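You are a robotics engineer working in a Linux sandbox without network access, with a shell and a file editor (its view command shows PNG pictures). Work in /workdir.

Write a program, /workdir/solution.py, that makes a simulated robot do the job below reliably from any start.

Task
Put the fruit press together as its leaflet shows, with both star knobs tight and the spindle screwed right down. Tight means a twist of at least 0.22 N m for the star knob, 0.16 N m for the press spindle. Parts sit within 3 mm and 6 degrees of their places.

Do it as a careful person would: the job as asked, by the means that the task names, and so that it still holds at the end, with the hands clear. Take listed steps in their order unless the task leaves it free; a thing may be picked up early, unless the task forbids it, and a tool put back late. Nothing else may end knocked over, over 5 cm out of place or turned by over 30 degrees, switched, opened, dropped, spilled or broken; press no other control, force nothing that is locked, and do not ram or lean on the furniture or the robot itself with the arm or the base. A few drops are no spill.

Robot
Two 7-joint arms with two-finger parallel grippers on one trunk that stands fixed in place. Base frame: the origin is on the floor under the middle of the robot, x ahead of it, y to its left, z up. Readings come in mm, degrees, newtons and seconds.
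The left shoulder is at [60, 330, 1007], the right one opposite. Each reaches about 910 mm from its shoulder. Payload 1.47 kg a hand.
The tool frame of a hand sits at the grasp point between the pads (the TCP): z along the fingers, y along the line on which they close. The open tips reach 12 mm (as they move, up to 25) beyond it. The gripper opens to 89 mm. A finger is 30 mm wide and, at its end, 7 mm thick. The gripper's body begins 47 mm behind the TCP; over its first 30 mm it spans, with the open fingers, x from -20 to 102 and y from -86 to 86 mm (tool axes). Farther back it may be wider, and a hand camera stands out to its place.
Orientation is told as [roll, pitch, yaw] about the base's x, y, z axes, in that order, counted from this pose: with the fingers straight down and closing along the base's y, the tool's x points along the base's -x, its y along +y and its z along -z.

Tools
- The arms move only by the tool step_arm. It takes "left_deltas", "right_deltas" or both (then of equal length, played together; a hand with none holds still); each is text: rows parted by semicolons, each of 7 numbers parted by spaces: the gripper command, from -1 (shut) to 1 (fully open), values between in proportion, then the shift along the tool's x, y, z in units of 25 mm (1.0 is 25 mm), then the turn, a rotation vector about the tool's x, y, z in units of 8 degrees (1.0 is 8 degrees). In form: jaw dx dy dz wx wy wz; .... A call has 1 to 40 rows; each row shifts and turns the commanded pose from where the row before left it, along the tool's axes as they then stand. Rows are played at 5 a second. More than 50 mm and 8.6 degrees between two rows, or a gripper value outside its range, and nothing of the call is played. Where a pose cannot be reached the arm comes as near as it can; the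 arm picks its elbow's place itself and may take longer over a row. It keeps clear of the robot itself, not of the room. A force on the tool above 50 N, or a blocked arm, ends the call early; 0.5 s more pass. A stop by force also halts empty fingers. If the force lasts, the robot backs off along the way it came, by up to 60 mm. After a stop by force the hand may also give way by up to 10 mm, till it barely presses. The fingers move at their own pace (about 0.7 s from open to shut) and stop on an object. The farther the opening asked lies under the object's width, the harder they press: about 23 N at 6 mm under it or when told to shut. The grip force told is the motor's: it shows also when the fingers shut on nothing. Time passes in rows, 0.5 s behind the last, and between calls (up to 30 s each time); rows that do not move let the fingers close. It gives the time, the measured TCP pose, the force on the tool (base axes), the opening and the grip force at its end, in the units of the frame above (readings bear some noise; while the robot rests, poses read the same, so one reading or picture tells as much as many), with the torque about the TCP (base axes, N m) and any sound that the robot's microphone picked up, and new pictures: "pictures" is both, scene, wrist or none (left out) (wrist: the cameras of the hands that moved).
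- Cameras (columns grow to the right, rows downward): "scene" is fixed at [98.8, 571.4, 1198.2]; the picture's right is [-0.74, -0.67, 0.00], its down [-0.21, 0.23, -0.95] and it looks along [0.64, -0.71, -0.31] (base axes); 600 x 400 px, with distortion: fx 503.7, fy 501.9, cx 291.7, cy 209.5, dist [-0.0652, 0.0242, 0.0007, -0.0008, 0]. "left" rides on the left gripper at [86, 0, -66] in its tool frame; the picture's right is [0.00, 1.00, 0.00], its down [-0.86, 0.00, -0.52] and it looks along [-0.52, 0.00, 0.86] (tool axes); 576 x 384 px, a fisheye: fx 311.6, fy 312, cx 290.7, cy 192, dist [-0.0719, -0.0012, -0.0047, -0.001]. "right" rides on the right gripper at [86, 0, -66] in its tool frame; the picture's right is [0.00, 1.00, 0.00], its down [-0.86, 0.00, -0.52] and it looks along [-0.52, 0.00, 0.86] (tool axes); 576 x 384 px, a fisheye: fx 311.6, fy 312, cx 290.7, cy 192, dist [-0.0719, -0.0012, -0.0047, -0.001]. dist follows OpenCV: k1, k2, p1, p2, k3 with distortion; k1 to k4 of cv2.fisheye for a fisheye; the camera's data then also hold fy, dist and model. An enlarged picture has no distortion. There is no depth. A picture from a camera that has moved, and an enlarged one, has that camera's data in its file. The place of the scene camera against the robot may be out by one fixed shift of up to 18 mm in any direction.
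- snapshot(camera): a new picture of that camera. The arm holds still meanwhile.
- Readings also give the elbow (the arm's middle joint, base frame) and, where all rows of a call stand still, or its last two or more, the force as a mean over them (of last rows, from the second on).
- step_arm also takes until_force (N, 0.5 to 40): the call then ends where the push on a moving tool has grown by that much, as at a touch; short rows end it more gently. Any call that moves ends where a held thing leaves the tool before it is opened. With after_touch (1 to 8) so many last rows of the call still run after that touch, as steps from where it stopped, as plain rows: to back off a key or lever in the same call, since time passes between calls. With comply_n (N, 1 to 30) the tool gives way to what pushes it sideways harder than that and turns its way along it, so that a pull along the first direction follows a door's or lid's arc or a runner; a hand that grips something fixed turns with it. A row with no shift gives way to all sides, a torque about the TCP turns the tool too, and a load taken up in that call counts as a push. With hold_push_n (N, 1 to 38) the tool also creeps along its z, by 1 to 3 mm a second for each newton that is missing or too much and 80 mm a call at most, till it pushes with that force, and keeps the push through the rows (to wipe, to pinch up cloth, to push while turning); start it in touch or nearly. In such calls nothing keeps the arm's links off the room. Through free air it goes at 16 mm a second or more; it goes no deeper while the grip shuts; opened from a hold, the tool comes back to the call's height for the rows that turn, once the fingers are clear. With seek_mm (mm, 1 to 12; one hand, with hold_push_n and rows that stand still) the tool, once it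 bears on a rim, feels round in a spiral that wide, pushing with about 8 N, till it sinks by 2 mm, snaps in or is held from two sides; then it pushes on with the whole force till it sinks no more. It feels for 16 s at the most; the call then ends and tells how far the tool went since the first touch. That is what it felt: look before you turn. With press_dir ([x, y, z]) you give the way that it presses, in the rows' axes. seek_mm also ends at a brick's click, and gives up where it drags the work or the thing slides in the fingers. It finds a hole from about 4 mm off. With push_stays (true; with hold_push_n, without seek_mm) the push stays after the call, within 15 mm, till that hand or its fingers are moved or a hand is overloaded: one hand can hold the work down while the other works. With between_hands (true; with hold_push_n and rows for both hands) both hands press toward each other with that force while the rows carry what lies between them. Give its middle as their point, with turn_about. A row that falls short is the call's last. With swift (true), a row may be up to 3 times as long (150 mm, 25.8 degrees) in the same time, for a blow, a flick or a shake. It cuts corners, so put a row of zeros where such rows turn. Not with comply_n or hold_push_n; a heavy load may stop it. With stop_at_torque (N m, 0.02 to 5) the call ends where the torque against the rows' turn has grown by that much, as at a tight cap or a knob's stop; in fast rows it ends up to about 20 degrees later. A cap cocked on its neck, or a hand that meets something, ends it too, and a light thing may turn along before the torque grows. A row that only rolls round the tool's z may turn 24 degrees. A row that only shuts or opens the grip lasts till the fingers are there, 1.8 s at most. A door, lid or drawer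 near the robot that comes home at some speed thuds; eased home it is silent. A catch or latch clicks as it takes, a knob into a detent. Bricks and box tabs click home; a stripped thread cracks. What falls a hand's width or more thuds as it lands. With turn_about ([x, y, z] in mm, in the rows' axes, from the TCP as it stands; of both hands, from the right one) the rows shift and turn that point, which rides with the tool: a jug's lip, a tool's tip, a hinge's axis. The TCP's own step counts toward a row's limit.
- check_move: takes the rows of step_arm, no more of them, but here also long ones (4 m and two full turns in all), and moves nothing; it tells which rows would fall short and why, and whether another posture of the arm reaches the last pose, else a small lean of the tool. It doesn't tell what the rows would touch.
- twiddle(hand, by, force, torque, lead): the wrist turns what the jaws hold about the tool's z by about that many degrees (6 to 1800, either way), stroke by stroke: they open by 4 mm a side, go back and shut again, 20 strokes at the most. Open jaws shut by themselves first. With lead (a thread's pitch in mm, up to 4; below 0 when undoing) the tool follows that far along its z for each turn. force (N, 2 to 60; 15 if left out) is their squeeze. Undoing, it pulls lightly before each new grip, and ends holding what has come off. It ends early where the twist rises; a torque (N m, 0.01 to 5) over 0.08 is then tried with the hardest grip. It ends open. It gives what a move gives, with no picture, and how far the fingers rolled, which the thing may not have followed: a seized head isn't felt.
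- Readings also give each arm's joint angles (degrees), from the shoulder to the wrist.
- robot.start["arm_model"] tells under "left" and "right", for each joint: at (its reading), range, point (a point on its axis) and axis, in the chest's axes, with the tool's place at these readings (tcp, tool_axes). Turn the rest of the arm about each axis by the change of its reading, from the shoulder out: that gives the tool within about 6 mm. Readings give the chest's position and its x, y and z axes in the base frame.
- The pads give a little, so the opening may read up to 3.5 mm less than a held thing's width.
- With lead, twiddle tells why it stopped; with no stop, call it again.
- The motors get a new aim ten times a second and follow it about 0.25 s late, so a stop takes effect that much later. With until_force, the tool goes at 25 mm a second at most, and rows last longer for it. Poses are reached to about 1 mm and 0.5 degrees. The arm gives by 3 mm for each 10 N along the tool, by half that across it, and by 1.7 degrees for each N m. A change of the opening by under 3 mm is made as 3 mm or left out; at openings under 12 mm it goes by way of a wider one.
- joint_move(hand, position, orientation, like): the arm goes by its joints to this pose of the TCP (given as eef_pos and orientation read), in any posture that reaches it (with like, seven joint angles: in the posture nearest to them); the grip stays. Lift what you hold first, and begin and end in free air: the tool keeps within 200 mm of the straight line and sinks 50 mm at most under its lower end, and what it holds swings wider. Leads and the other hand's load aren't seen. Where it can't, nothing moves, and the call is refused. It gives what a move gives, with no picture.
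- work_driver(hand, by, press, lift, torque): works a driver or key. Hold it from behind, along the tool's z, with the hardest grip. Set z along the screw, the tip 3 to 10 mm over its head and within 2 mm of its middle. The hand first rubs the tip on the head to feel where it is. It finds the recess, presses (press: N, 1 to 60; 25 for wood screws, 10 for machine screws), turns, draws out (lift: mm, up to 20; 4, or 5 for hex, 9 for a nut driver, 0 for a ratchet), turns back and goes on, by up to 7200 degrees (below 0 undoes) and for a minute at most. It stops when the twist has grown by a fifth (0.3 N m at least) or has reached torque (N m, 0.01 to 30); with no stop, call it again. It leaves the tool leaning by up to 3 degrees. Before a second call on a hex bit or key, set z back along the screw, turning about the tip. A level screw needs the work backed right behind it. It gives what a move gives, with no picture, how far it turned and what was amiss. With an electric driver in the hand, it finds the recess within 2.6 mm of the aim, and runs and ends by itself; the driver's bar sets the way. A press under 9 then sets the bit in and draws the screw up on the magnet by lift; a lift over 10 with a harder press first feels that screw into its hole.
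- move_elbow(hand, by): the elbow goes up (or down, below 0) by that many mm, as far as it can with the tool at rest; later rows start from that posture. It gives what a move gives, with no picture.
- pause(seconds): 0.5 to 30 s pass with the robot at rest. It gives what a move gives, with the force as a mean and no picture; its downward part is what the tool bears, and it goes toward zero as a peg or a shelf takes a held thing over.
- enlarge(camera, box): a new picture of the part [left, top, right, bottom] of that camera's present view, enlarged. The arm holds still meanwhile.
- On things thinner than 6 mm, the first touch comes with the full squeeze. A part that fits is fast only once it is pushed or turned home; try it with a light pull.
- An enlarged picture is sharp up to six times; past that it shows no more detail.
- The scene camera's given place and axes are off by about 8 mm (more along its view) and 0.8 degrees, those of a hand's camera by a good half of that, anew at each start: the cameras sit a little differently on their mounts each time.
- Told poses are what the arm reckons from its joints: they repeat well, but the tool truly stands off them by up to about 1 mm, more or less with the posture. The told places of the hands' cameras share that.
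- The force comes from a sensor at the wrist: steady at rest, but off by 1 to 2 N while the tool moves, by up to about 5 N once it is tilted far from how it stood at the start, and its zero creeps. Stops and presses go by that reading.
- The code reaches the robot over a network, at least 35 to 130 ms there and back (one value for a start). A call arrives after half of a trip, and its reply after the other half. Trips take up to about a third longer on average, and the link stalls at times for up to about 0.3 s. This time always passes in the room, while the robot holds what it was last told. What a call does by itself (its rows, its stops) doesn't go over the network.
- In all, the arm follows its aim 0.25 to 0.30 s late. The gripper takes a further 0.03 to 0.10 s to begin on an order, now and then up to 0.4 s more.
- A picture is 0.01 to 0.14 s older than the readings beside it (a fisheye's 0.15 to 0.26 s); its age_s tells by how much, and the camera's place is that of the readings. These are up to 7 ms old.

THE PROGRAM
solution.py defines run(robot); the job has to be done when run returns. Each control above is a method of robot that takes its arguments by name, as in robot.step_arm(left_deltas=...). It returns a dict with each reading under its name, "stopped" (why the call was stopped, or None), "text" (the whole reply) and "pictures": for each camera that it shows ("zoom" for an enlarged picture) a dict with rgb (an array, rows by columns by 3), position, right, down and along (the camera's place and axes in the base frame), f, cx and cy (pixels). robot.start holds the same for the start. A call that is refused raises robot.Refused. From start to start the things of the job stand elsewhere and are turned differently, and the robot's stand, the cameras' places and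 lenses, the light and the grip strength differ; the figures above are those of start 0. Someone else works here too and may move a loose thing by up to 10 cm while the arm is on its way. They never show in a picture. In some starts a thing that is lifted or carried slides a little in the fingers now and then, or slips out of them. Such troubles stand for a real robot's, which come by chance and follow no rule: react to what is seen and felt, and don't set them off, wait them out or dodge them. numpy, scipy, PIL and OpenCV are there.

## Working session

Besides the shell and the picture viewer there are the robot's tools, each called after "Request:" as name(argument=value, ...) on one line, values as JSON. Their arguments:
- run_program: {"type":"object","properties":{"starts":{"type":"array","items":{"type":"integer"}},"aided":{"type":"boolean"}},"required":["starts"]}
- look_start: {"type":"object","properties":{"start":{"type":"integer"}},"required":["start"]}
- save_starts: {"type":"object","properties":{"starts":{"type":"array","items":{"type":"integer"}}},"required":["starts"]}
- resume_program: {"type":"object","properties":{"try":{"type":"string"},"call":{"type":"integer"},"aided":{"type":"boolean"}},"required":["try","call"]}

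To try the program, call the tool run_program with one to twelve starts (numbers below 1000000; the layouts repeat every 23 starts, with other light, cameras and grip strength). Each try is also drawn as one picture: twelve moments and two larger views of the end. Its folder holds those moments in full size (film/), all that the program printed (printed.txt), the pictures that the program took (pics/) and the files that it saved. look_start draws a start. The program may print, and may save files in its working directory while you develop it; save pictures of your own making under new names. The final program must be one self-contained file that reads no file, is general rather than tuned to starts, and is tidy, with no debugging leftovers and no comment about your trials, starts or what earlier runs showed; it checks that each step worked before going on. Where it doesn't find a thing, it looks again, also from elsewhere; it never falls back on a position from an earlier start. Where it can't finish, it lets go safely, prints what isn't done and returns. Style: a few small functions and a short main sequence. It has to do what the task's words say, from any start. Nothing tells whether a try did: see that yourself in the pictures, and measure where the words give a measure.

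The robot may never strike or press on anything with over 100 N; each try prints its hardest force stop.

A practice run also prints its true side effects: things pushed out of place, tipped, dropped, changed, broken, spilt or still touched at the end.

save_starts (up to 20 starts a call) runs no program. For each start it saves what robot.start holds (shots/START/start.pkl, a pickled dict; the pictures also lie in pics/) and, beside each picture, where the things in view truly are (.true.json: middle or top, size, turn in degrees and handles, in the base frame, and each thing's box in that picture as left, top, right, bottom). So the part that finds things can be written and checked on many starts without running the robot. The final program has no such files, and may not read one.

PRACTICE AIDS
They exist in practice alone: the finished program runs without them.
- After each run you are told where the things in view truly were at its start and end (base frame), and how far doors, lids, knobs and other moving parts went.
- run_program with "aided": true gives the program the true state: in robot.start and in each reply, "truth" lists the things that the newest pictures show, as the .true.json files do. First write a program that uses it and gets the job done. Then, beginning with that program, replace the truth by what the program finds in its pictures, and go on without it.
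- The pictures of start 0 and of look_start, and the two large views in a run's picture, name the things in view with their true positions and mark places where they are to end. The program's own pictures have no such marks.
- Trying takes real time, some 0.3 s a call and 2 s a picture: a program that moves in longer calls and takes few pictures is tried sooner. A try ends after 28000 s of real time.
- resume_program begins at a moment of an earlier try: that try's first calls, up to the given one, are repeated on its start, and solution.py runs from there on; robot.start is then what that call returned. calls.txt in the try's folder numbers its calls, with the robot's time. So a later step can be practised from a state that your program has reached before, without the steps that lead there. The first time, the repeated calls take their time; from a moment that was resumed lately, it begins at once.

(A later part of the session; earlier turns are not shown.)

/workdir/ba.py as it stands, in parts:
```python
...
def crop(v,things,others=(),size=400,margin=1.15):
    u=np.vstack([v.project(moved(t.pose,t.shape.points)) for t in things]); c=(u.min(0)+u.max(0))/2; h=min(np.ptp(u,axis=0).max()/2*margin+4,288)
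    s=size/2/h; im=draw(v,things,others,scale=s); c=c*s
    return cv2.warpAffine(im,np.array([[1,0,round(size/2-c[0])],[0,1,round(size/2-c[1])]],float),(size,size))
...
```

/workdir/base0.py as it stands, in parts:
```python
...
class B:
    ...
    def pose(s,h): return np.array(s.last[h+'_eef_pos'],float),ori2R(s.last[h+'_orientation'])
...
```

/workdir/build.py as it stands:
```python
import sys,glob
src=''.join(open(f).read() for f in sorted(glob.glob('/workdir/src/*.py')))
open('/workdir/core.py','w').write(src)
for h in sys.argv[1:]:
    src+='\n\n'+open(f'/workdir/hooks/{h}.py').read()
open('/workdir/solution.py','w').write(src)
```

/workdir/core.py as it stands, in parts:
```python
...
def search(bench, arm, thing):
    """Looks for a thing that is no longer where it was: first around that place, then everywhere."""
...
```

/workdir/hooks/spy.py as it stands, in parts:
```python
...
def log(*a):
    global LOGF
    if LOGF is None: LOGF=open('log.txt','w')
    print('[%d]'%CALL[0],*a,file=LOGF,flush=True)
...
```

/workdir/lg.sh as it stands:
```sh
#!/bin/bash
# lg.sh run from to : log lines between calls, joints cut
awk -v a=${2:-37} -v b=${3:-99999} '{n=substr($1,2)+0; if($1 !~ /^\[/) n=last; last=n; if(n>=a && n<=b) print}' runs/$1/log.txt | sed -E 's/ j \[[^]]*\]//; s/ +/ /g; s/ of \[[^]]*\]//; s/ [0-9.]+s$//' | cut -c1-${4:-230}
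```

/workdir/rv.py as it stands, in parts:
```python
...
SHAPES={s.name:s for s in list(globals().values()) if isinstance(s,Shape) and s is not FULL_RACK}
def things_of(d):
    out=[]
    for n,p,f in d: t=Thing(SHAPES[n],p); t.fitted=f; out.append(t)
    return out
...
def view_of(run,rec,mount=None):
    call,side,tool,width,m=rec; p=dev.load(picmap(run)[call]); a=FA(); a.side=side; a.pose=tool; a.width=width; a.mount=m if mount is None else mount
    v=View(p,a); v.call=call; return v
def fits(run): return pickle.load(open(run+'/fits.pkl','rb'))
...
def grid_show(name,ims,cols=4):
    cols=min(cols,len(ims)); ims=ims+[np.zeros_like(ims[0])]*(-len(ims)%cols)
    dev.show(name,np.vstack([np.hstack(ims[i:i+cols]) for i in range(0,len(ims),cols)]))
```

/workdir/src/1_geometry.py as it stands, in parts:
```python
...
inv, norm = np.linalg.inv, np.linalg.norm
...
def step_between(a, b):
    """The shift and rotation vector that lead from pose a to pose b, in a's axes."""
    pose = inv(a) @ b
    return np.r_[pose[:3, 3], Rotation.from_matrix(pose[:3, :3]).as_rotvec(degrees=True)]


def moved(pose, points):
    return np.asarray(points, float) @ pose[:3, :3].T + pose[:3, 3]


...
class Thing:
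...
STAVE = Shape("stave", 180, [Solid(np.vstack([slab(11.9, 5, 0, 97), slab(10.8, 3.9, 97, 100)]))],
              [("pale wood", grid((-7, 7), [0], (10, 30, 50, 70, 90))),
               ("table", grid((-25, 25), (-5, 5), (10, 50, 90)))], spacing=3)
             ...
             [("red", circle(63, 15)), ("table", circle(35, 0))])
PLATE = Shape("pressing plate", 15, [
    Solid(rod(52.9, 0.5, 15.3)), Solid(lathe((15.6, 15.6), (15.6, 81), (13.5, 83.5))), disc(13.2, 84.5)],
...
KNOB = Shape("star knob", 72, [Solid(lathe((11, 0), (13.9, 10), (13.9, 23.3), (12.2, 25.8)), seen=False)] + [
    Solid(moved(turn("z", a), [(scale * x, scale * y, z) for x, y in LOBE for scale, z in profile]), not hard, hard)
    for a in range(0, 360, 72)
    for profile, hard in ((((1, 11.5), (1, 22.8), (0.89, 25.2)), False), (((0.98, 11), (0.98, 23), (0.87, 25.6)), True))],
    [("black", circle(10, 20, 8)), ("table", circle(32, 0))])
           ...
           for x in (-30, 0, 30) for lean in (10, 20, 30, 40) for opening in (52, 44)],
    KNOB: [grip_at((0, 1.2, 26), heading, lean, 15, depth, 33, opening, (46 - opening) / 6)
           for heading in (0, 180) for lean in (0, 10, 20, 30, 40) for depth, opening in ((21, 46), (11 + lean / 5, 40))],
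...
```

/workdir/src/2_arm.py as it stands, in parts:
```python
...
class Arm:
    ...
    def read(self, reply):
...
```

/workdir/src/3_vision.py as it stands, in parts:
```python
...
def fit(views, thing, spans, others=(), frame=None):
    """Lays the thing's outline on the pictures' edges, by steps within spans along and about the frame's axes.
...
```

```bash
cd /workdir && ./lg.sh 014_start7 165 173 170 | grep -v "^\[[0-9]*\] [rl] .* w [0-9.]*$"; ./lg.sh 014_start2 182 190 170 | grep  "fit"; cat > t11.py <<'E'
from rv import *
np.set_printoptions(suppress=True,linewidth=200)
ims=[]
for run in('runs/014_start0','runs/014_start7','runs/014_start8','runs/014_start9'):
  for f in fits(run):
    if len(f['views'])==1 and f['shape']=='star knob' and f['spans'][0] in(1.5,):
        v=view_of(run,f['views'][0]); t=Thing(KNOB,f['before'])
        m=fit([v],t,(2,3,1,1,1,5),things_of(f['others']),f['frame']); F=f['frame']
        print(run,v.call,v.arm.width,'before in tool',moved(inv(F),t.middle).round(1),'lobe',(inv(F)@t.pose)[:3,1].round(1),'%.2f'%m.score,step_between(F,m.pose@inv(t.pose)@F).round(1))
        ims.append(crop(v,[Thing(KNOB,m.pose)],size=300))
grid_show('f',ims[:5],5)
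E
python t11.py
```

```text
[165] fit stave pics 165 1 at [725.5 -91.7 877.6] step [0.2 0.4 0.1 -0.4 0.1 -0.3] score 0.73 share 0.63
[165] truth-fit [-0.7 0.4 0.4] tilt 1 vs 0.5 yaw 0.0
[165] fit stave pics 165 1 at [717.1 -91.4 868.8] step [-5.3 0.6 6.1 -0.2 -4.2 0.0] score 0.93 share 0.73
[165] truth-fit [3.9 0.3 9.4] tilt 1 vs 4.5 yaw 0.2
[166] fit base pics 166 1 at [725.2 -149.6 739.8] step [-0.2 1.0 0.0 0.0 0.0 -0.0] score 0.91 share 0.44
[169] l t293 11 {'until_force': 5} [710.5 -90.5 889.8] [-0.3 44.4 179.8] F [-0.6 0.1 0.8] T [-0.05 -0.09 0.07] w 10.1 stopped in row 10 (left hand): the force on the tool
[170] l t303 1 {'hold_push_n': 6, 'seek_mm': 4} [706.2 -92.9 872.1] [-1.9 45.0 179.2] F [-0.7 0.2 1.2] T [-0.01 -0.10 0.08] w 10.1 the left tool went since the first touc
[173] fit stave pics 173 1 at [725.5 -90.2 770.3] step [-0.2 0.7 3.5 -0.3 -0.1 0.3] score 1.00 share 1.00
[173] truth-fit [-0.4 -0.1 -3.3] tilt 0 vs 0.3 yaw -0.1
[173] DONE stave
[173] PUT_IN stave [695.5 -98.6 766.8] real 605
[173] TAKE stave r w10 lean40 corner(-10 0 78) take(705 134 h90 c3.1) put(696 -99 767 h30 c2.6) total 7.5
[182] fit stave pics 182 1 at [695.5 -48.3 878.2] step [0.4 0.2 0.1 -0.0 0.1 -0.0] score 0.56 share 1.00
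[182] truth-fit [-0.5 -0.6 0.8] tilt 0 vs 0.1 yaw 0.0
[182] fit stave pics 182 1 at [692.4 -50.4 874.0] step [-2.1 0.3 2.9 -0.2 -1.8 0.1] score 0.80 share 0.67
[182] truth-fit [1.3 0.6 5.0] tilt 0 vs 1.8 yaw 0.2
[183] fit base pics 183 1 at [724.8 -99.9 740.2] step [-0.5 -0.0 0.0 0.0 0.0 0.1] score 0.92 share 0.43
[190] fit stave pics 190 1 at [695.4 -47.8 768.7] step [0.2 0.3 1.5 -0.1 0.1 0.1] score 0.99 share 1.00
[190] truth-fit [-0.5 -0.3 -1.7] tilt 0 vs 0.2 yaw -0.2
runs/014_start0 305 33.2 before in tool [-1.5 -0.  23.3] lobe [0. 1. 0.] 0.80 [ 0.7  1.5 -0.  -0.1  0.1  0.2]
runs/014_start0 396 33.7 before in tool [ 1.  -0.  19.2] lobe [0. 1. 0.] 0.58 [ 0.3  1.2 -0.3 -0.1 -0.   0. ]
runs/014_start7 307 33.2 before in tool [-2.  -0.  23.4] lobe [0. 1. 0.] 0.65 [ 0.2  1.1 -0.1 -0.   0.  -0.2]
runs/014_start8 308 33.1 before in tool [-1.   0.  22.4] lobe [-0. -1. -0.] 0.68 [ 0.4 -0.9 -0.1  0.   0.1 -0.1]
runs/014_start9 312 34.0 before in tool [-0.7 -0.  22.3] lobe [0. 1. 0.] 0.78 [ 0.   1.3 -0.3 -0.   0.   0.7]
```

View /workdir/tmp/f.png

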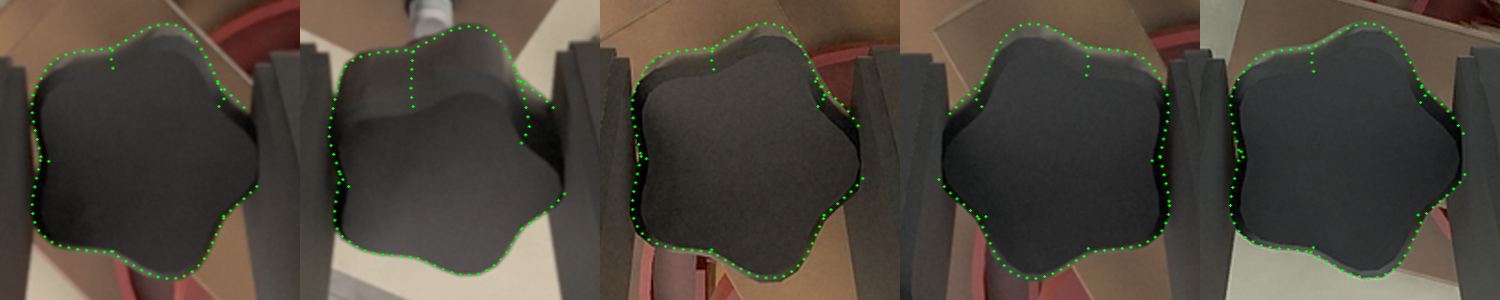

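```bash
cd /workdir && sed -i 's/KNOB: \[grip_at((0, 1.2, 26), heading/KNOB: [grip_at((0, 0, 26), heading/' src/1_geometry.py && python build.py spy full; python - <<'E'
import re,glob,numpy as np
for run in sorted(glob.glob('runs/014*')):
    L=open(run+'/log.txt').read().split('\n'); out=[]
    for a,b in zip(L,L[1:]):
        if 'of [2 1 1 1 2 1]' in a and 'truth-fit' in b:
            v=np.array(re.search(r'\[([^]]*)\] tilt',b).group(1).split(),float); sc=re.search(r'score (\S+)',a).group(1)
            out.append('%s%s:%.1f/%s'%(a.split()[0],a.split()[2][:2],np.linalg.norm(v),sc[1:]))
    print(run[-6:],*out)
E
cat > t11.py <<'E'
from rv import *
ims=[]
for run,c in(('runs/014_start7',165),('runs/014_start2',182)):
  for f in fits(run):
    if len(f['views'])==1 and f['views'][0][0]==c:
        v=view_of(run,f['views'][0]); ims.append(crop(v,[Thing(STAVE,f['after'])],things_of(f['others']),size=400,margin=1.5))
grid_show('f',ims,4)
E
python t11.py
```

```text
start0 [44]st:1.3/.86 [59]st:0.5/.81 [74]st:2.9/.82 [89]st:1.5/.78 [104]st:0.8/.77 [119]st:0.9/.84 [134]st:0.8/.98 [149]st:1.6/.87 [164]st:1.4/.91 [179]st:1.1/.76 [194]st:0.7/.92 [209]st:3.2/.78 [224]ho:2.6/.88 [240]pr:2.5/.83 [256]sl:1.7/.83 [273]sl:259.1/.81 [289]cr:1.9/.83
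start1 [44]st:0.9/.79 [59]st:1.4/.98 [74]st:1.8/.81 [89]st:1.0/.89 [104]st:2.3/.94 [120]st:1.1/.84 [136]st:1.9/.95 [152]st:0.5/.88 [167]st:1.3/.88 [183]st:0.8/.88
start2 [44]st:2.2/.86 [59]st:2.1/.83 [74]st:1.7/.87 [89]st:2.4/.68 [104]st:1.5/.94 [120]st:0.9/.95 [136]st:1.7/.91 [152]st:0.7/.86 [167]st:0.3/.93 [182]st:1.1/.56 [199]st:1.9/.92
start7 [44]st:0.9/.88 [59]st:1.1/.96 [74]st:0.8/.85 [89]st:1.0/.82 [104]st:0.9/.93 [119]st:0.6/.82 [134]st:1.0/.83 [150]st:1.1/.80 [165]st:0.9/.73 [182]st:1.6/.90 [197]st:1.0/.94 [213]st:1.3/.86 [229]ho:1.0/.92 [245]pr:0.9/.76 [261]sl:445.1/.82 [276]sl:0.8/.88 [291]cr:0.5/.89
start8 [44]st:0.8/.86 [60]st:1.3/.74 [75]st:1.1/.81 [91]st:1.0/.54 [107]st:0.9/.74 [122]st:0.6/.63 [138]st:2.8/.86 [154]st:1.5/.76 [169]st:0.9/.94 [184]st:1.3/.89 [199]st:0.7/.82 [214]st:1.0/.90 [230]ho:1.7/.83 [246]pr:1.8/.87 [262]sl:311.7/.90 [277]sl:1.2/.87 [292]cr:1.9/.95
start9 [44]st:2.0/.87 [60]st:0.5/.96 [75]st:0.6/.95 [91]st:1.3/.67 [107]st:0.9/.79 [122]st:0.6/.84 [138]st:2.0/.94 [154]st:1.3/.91 [169]st:0.6/.95 [185]st:0.6/.92 [201]st:1.2/.79 [217]st:0.5/.94 [233]ho:1.1/.93 [249]pr:0.8/.88 [265]sl:644.7/.82 [281]sl:1.2/.81 [296]cr:1.3/.98
```

View /workdir/tmp/f.png

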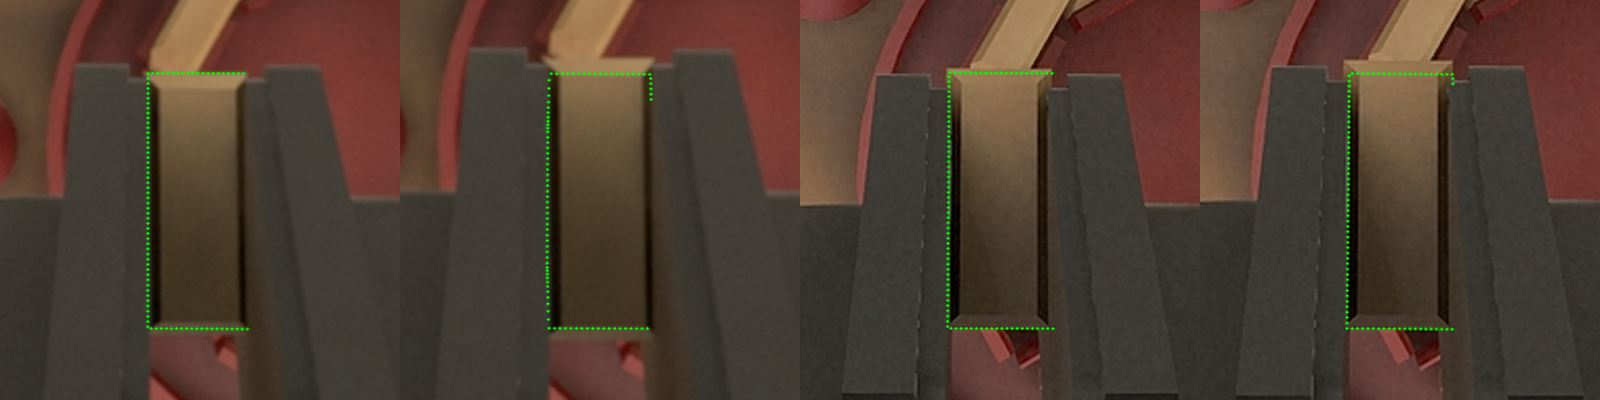

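```bash
cd /workdir && cat > t11.py <<'E'
from rv import *
ims=[]
for run,cs in(('runs/014_start0',(218,232,234,247)),('runs/014_start7',(223,237,239,252))):
  for f in fits(run):
    if len(f['views'])==1 and f['shape'] in('hoop','pressing plate') and f['spans'][0] in(2,4) and f['views'][0][0]>36:
        v=view_of(run,f['views'][0]); im=crop(v,[Thing(SHAPES[f['shape']],f['after'])],things_of(f['others']),size=400,margin=1.1)
        cv2.putText(im,'%d %.2f'%(v.call,f['score']),(4,16),0,.55,(255,255,0),1); ims.append(im)
grid_show('f',ims,4)
E
python t11.py
```

```text
(no output)
```

View /workdir/tmp/f.png

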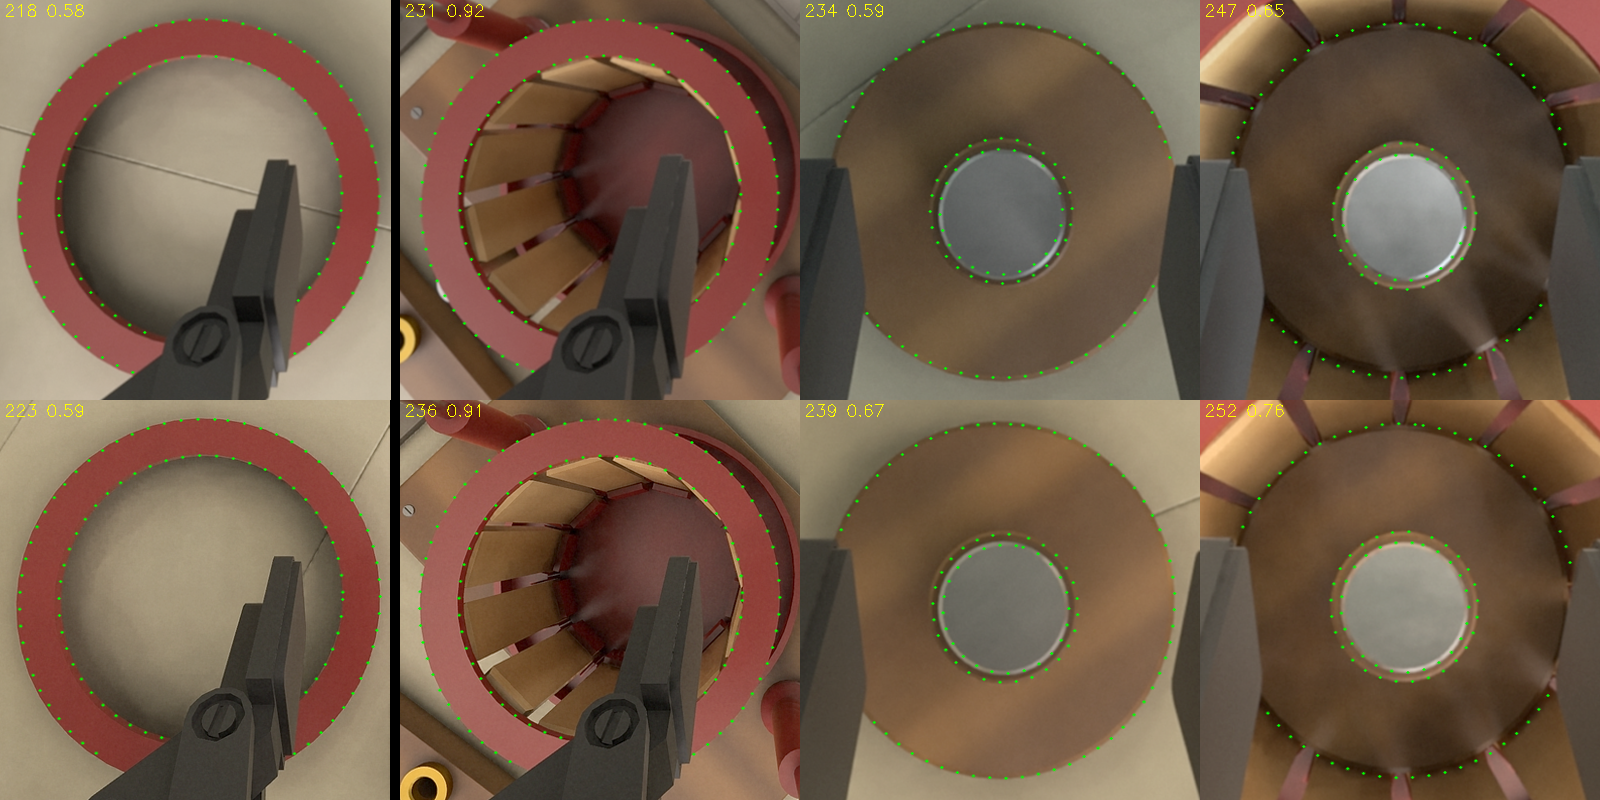

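```bash
cd /workdir; ls; wc -l src/*.py; cat src/1_geometry.py
```

```text
ba.py
ba_base.py
ba_f.py
ba_knob.py
ba_parts.py
base0.py
base1.py
build.py
cal1.py
cal2.py
cal3.py
core.py
data.py
dev.py
ed.py
hooks
lg.sh
mont.py
pics
runs
rv.py
shots
solution.py
src
st.py
start0
t1.py
t10.py
t11.py
t12.py
t2.py
t3.py
t4.py
t5.py
t6.py
t7.py
t8.py
t9.py
t_fit.py
tmp
  305 src/1_geometry.py
  123 src/2_arm.py
  221 src/3_vision.py
  153 src/4_plan.py
  115 src/5_find.py
  221 src/6_handle.py
   49 src/7_main.py
 1187 total
"""Puts the fruit press together in the order of its leaflet.

Lengths are in mm and angles in degrees; a pose is a 4 x 4 matrix. Every part is a set of convex
solids that serves both to find it in the hand cameras' pictures and to keep the hands clear of it.
"""
import itertools
from collections import namedtuple
from functools import cached_property, lru_cache

import cv2
import numpy as np
from scipy.optimize import least_squares
from scipy.spatial import ConvexHull
from scipy.spatial.transform import Rotation

inv, norm = np.linalg.inv, np.linalg.norm
UP = np.array([0.0, 0.0, 1.0])


class Trouble(Exception):
    """A step did not work out."""


# ---------------------------------------------------------------- poses

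def cos(degrees):
    return np.cos(np.radians(degrees))


def shift(x=0.0, y=0.0, z=0.0):
    pose = np.eye(4)
    pose[:3, 3] = x, y, z
    return pose


def turn(axis, degrees):
    pose, i, j = np.eye(4), *{"x": (1, 2), "y": (2, 0), "z": (0, 1)}[axis]
    c, s = np.cos(np.radians(degrees)), np.sin(np.radians(degrees))
    pose[[i, i, j, j], [i, j, i, j]] = c, -s, s, c
    return pose


def nudge(step):
    """The pose for a shift and a rotation vector."""
    pose = shift(*step[:3])
    pose[:3, :3] = Rotation.from_rotvec(step[3:], degrees=True).as_matrix()
    return pose


def step_between(a, b):
    """The shift and rotation vector that lead from pose a to pose b, in a's axes."""
    pose = inv(a) @ b
    return np.r_[pose[:3, 3], Rotation.from_matrix(pose[:3, :3]).as_rotvec(degrees=True)]


def moved(pose, points):
    return np.asarray(points, float) @ pose[:3, :3].T + pose[:3, 3]


def raised(pose, height):
    return shift(z=height) @ pose


def swung(pose, centre, degrees):
    """The pose turned about the upright line through centre."""
    return shift(*centre) @ turn("z", degrees) @ shift(*-np.asarray(centre)) @ pose


def bearing(vector):
    return np.degrees(np.arctan2(vector[1], vector[0]))


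def wrapped(angle, period=360):
    return (angle + period / 2) % period - period / 2


def pointing(heading, lean):
    """Tool axes that lean from straight down toward heading, with the camera on the upper side."""
    return turn("z", heading) @ turn("y", -lean) @ turn("x", 180)


def heading_of(tool):
    return bearing(tool[:3, 1]) + 90


def angle_between(a, b):
    """Between unit vectors."""
    return np.degrees(np.arccos(np.clip((a * b).sum(axis=-1), -1, 1)))


def square_to(axis, vector):
    """The unit vector along the part of vector that is square to the unit vector axis."""
    part = vector - (vector * axis).sum(axis=-1, keepdims=True) * axis
    return part / (norm(part, axis=-1, keepdims=True) + 1e-9)


def tilt_of(pose):
    return angle_between(pose[:3, 2], UP)


# ---------------------------------------------------------------- shapes

class Solid:
    """A convex body. Its outline is sought in pictures if seen; it hides and blocks if hard."""

    def __init__(self, corners, seen=True, hard=True):
        hull = ConvexHull(corners)
        self.corners, self.seen, self.hard = hull.points, seen, hard
        self.planes = np.unique(hull.equations.round(4), axis=0)
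        self.faces = hull.points[hull.simplices]

    def surface(self, spacing):
        """Points strewn over the faces."""
        points = []
        for a, b, c in self.faces:
            u, v = np.meshgrid(*(np.linspace(0, 1, int(length / spacing) + 2)
                                 for length in (max(norm(b - a), norm(c - a)), norm(c - b))))
            u, v = u.reshape(-1, 1), v.reshape(-1, 1)
            points.append(a + u * (b - a) + u * v * (c - b))
        points = np.vstack(points)
        return points[np.unique((points / (0.6 * spacing)).round(), axis=0, return_index=True)[1]]

    def hides(self, points, eye):
        """Which of the points lie behind or in this body, seen from eye."""
        rays = eye - points
        rays /= norm(rays, axis=1, keepdims=True)
        depth = -(points @ self.planes[:, :3].T + self.planes[:, 3] + 0.15)
        rate = rays @ self.planes[:, :3].T + 1e-9
        enter = np.where(rate < 0, depth / rate, 0).max(axis=1)
        leave = np.where(rate > 0, depth / rate, np.inf).min(axis=1)
        return leave > np.maximum(enter, 0)


def slab(x, y, z0, z1):
    return np.array(list(itertools.product((-x, x), (-y, y), (z0, z1))), float)


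def circle(radius, z, count=12):
    angles = np.linspace(0, 2 * np.pi, count, endpoint=False)
    return np.column_stack([radius * np.cos(angles), radius * np.sin(angles), np.full(count, z)])


def lathe(*profile, x=0, y=0):
    """The corners of an upright round body, from (radius, height) pairs."""
    return np.vstack([circle(radius, z, 48 if radius > 30 else 24) for radius, z in profile]) + (x, y, 0)


def rod(radius, z0, z1, x=0, y=0):
    return lathe((radius, z0), (radius, z1), x=x, y=y)


def disc(radius, z, x=0, y=0):
    """A circle that shows on a face."""
    return Solid(rod(radius, z, z + 0.02, x, y), hard=False)


def ring(inner, outer, z0, z1):
    sector = [(r * np.cos(a), r * np.sin(a), z) for r in (inner, outer) for a in (-0.131, 0.131) for z in (z0, z1)]
    return [Solid(moved(turn("z", a), sector), seen=False) for a in range(0, 360, 15)]


def grid(xs, ys, zs):
    return np.array(list(itertools.product(xs, ys, zs)), float)


class Shape:
    """A kind of thing, upright with its foot at the origin.

    It looks the same after a turn by period; marks are (colour, points) pairs by which it is told from afar.
    """

    def __init__(self, name, period, solids, marks=(), spacing=4):
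        self.name, self.period, self.solids, self.marks = name, period, solids, marks
        hard = [solid for solid in solids if solid.hard]
        self.points = np.vstack([solid.surface(spacing) for solid in hard])
        self.boxes = np.array([(solid.corners.min(axis=0), solid.corners.max(axis=0)) for solid in hard])
        self.middle = (self.points.min(axis=0) + self.points.max(axis=0)) / 2
        self.radius = norm(self.points - self.middle, axis=1).max()
        self.spins = np.array([turn("z", angle) for angle in range(0, 360, period)])


class Thing:
    def __init__(self, shape, pose):
        self.shape, self.pose, self.fitted = shape, pose, False

    @property
    def middle(self):
        return moved(self.pose, self.shape.middle)

    def hides(self, points, eye):
        points, eye = moved(inv(self.pose), points), moved(inv(self.pose), eye)
        return np.any([solid.hides(points, eye) for solid in self.shape.solids if solid.hard], axis=0)


# Heights on the press count from the table.
ROD_Y, ROD_TOP, POST_TOP, BEAM_FOOT, BEAM_TOP, NUT_TOP = 118, 192, 100, 160, 182, 188
SOCKET_RADIUS, SOCKET_FLOOR, SOCKET_TOP, HOOP_FOOT = 60, 27, 46, 113

BASE = Shape("base", 180, [
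    Solid(slab(99.6, 154.7, 1.4, 20.2)), Solid(lathe((90.5, 20.5), (91.3, 39.7)), hard=False), disc(86.7, 39.7),
    *ring(87.2, 90.8, 20, 39.4), Solid(rod(70, 20, SOCKET_TOP), seen=False),
    Solid(slab(14, 5, 20, 34) - (104, 0, 0), seen=False),
    *(disc(3.8, 22, x, y) for x in (-82, 82) for y in (-138, 138)),
    *(Solid(rod(radius, z0, z1, y=y)) for y in (-ROD_Y, ROD_Y)
      for radius, z0, z1 in ((16.7, 20.4, 28.5), (10.8, 29, POST_TOP), (3.8, POST_TOP, ROD_TOP - 1.5)))],
    [("red", np.vstack([circle(30, 25), circle(80, 30)])),
     ("wood", grid((-85, -45, 45, 85), (-140, -105, 105, 140), [20]))], spacing=7)
STAVE = Shape("stave", 180, [Solid(np.vstack([slab(11.9, 5, 0, 97), slab(10.8, 3.9, 97, 100)]))],
              [("pale wood", grid((-7, 7), [0], (10, 30, 50, 70, 90))),
               ("table", grid((-25, 25), (-5, 5), (10, 50, 90)))], spacing=3)
SLOTS = [shift(x, y, 6) for x in range(-95, 96, 38) for y in (-36, 36)]
RACK = Shape("stave rack", 180, [
    Solid(slab(119.2, 47.3, 0, 5)), *(Solid(slab(119, 11, 5, 22) + (0, y, 0), seen=False) for y in (-36, 36))], spacing=7)
FULL_RACK = Shape("stave rack", 180, RACK.solids + [Solid(moved(slot, STAVE.solids[0].corners)) for slot in SLOTS],
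                  [("slate", grid(range(-100, 101, 40), (-12, 12), [6])),
                   ("pale wood", np.array([moved(slot, (0, 0, 95)) for slot in SLOTS]))], spacing=20)
HOOP = Shape("hoop", 15, [Solid(rod(70.9, 0, 18), hard=False), disc(56.1, 17), *ring(56.7, 70.4, 0, 16.5)],
             [("red", circle(63, 15)), ("table", circle(35, 0))])
PLATE = Shape("pressing plate", 15, [
    Solid(rod(52.9, 0.5, 15.3)), Solid(lathe((15.6, 15.6), (15.6, 81), (13.5, 83.5))), disc(13.2, 84.5)],
    [("wood", circle(45, 12)), ("steel", circle(7, 85, 4)), ("table", circle(70, 0))])
SLEEVE = Shape("sleeve", 15, [Solid(rod(11, 0, 60)), disc(11, 60), disc(4.5, 59.9)],
               [("black", grid([0], [0], [57])), ("steel", circle(8.3, 60, 8)), ("table", circle(26, 0))])
BEAM = Shape("crossbeam", 180, [
    Solid(slab(139.6, 17.8, 0.5, 22)), Solid(rod(14, 22.3, 28)), disc(7.5, 28), disc(4.4, 22, -ROD_Y), disc(4.4, 22, ROD_Y)],
    [("brass", circle(11, 27, 8)), ("wood", grid((-132, -95, -50, 50, 95, 132), (-10, 10), [20]))])
LOBE = [(r * cos(a + 90), r * cos(a)) for a in range(-36, 37, 6) for r in (0, 16 + 1.83 * cos(5 * a))]
KNOB = Shape("star knob", 72, [Solid(lathe((11, 0), (13.9, 10), (13.9, 23.3), (12.2, 25.8)), seen=False)] + [
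    Solid(moved(turn("z", a), [(scale * x, scale * y, z) for x, y in LOBE for scale, z in profile]), not hard, hard)
    for a in range(0, 360, 72)
    for profile, hard in ((((1, 11.5), (1, 22.8), (0.89, 25.2)), False), (((0.98, 11), (0.98, 23), (0.87, 25.6)), True))],
    [("black", circle(10, 20, 8)), ("table", circle(32, 0))])
PILOT, HUB_FOOT, BAR_HEIGHT = 36, 52, 72
SPINDLE = Shape("spindle", 180, [
    Solid(lathe((2.6, 0), (4.6, 2), (4.6, PILOT))), Solid(rod(7, PILOT - 0.5, HUB_FOOT), seen=False),
    Solid(lathe((11.8, HUB_FOOT), (13.8, HUB_FOOT + 2), (13.8, 80), (11.8, 82))),
    *(Solid(moved(shift(z=BAR_HEIGHT) @ turn("y", a), rod(3.9, 13, 46))) for a in (-90, 90))],
    [("red", grid((-7, 7), [0], (68, 78))),
     ("steel", np.vstack([grid((-40, -32, -24, 24, 32, 40), [0], [BAR_HEIGHT]), grid([0], [0], (10, 25))]))], spacing=3)
STAND = Shape("spindle stand", 180, [Solid(slab(19.9, 17.8, 0.3, 40)), disc(7.7, 40), Solid(slab(31.8, 17.8, 0, 3.7))],
              [("pale wood", grid((-14, 14), (-12, 0, 12), [38])), ("table", grid((-42, 0, 42), (-32, 32), [0]))])
LEAFLET = Shape("leaflet", 360, [Solid(moved(turn("y", 38), slab(1, 210, 2, 297)))],
                [("paper", moved(turn("y", 38), grid([0], range(-200, 201, 50), [8]))),
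                 ("paper", moved(turn("y", 38), grid([0], (-203, 203), (10, 40, 70, 100)))),
                 ("table", np.vstack([grid([-12], range(-200, 201, 100), [0]), grid((0, 20), (-250, 250), [0])]))], spacing=10)


# ---------------------------------------------------------------- the hand

def finger_reach(opening):
    """How far the fingertips stand beyond the TCP."""
    return np.sqrt(55 ** 2 - (opening / 2 - 9) ** 2) - 30


@lru_cache(None)
def hand_boxes(opening):
    """The fingers, their links, the gripper's body and the camera as (low, high) corners in tool axes."""
    y, z = opening / 2, finger_reach(opening)
    finger = [((-16, y, z - 50), (16, y + 7, z)), ((-9, y, z - 50), (9, y + 14, z - 12)),
              ((-15, y, -50), (15, y + 18, z - 39)), ((-8, y, z - 78), (8, y + 33, z - 50)),
              ((-7, 40, -88), (7, 53 + 0.73 * y, z - 62))]
    other = [((x0, -y1, z0), (x1, -y0, z1)) for (x0, y0, z0), (x1, y1, z1) in finger]
    body = [((-23, -50, -75), (23, 50, -47)), ((-29, -50, -110), (29, 50, -75)), ((-38, -48, -200), (38, 48, -110)),
            ((-56, -15, -121), (0, 15, -84)), ((70, -15, -102), (108, 15, -64)), ((0, -8, -132), (85, 8, -90))]
    return np.array(finger + other + body, float)


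@lru_cache(None)
def hand_shape(opening):
    """What the hand hides from its own camera."""
    boxes = hand_boxes(opening)[:11]
    return Shape("hand", 360, [Solid(list(itertools.product(*box.T)), seen=False) for box in boxes], spacing=50)


# The shut fingertips' face toward the camera.
TIPS = Shape("fingertips", 360, [Solid(slab(0.01, 6.1, 9, 23.4) + (15, 0, 0))])

# The open hand comes to a grip, and leaves it, along the fingers for the length lead, and else straight down.
Grip = namedtuple("Grip", "pose width opening cost lead")


def grip_at(top, heading, lean, forward, depth, width, opening, cost=0.0, lead=0):
    """A grip whose fingers reach so far forward of the point top and so deep under it, in the thing's axes."""
    tip = shift(forward - 15 * cos(lean), 0, 15 * cos(90 - lean) - depth)
    pose = shift(*top) @ turn("z", heading) @ tip @ pointing(0, lean) @ shift(z=-finger_reach(width))
    return Grip(pose, width, opening, cost + abs(lean - 28) / 15, lead)


GRIPS = {
    STAVE: [grip_at((0, 0, 100), 0, lean, forward, depth, 10, 17, (22 - depth) / 5 + (forward - 13) / 9)
            for lean in (10, 20, 30, 40) for forward in (13, 18, 22) for depth in (22, 16, 11)]
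    + [grip_at((0, 0, 100), 90, lean, 30 * cos(lean) - 3, 11.3, 24, 29, 3) for lean in (15, 25, 35, 45)],
    HOOP: [grip_at((0, side * 62.7, 18), 0, lean, 30 * cos(lean) + 0.4 * (lean - 45), 13, 16.5, 32)
           for side in (-1, 1) for lean in (25, 35, 45, 52, 60)],
    PLATE: [grip_at((0, 0, 85), 0, lean, 15, depth, 32, 48, (30 - depth) / 8)
            for lean in (10, 20, 30, 40, 50, 60) for depth in (30, 22)],
    SLEEVE: [grip_at((0, 0, 60), 0, lean, 14, depth, 22, opening, (38 - opening) / 10 + (28 - depth) / 8)
             for lean in (0, 10, 20, 30, 40, 50) for depth, opening in ((28, 38), (18, 30))],
    BEAM: [grip_at((x, 0, 22), 0, lean, 15, 18, 36, opening, abs(x) / 30 + (52 - opening) / 10)
           for x in (-30, 0, 30) for lean in (10, 20, 30, 40) for opening in (52, 44)],
    KNOB: [grip_at((0, 0, 26), heading, lean, 15, depth, 33, opening, (46 - opening) / 6)
           for heading in (0, 180) for lean in (0, 10, 20, 30, 40) for depth, opening in ((21, 46), (11 + lean / 5, 40))],
    SPINDLE: [grip_at((0, 0, 82), 0, lean, 14, 28, 28, 42) for lean in (10, 20, 30, 40, 50, 60)]
    + [grip_at((0, 0, 82), 90, lean, 7, 47.5, 28, 40, lead=22) for lean in (55, 62, 70, 80)],
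}
```

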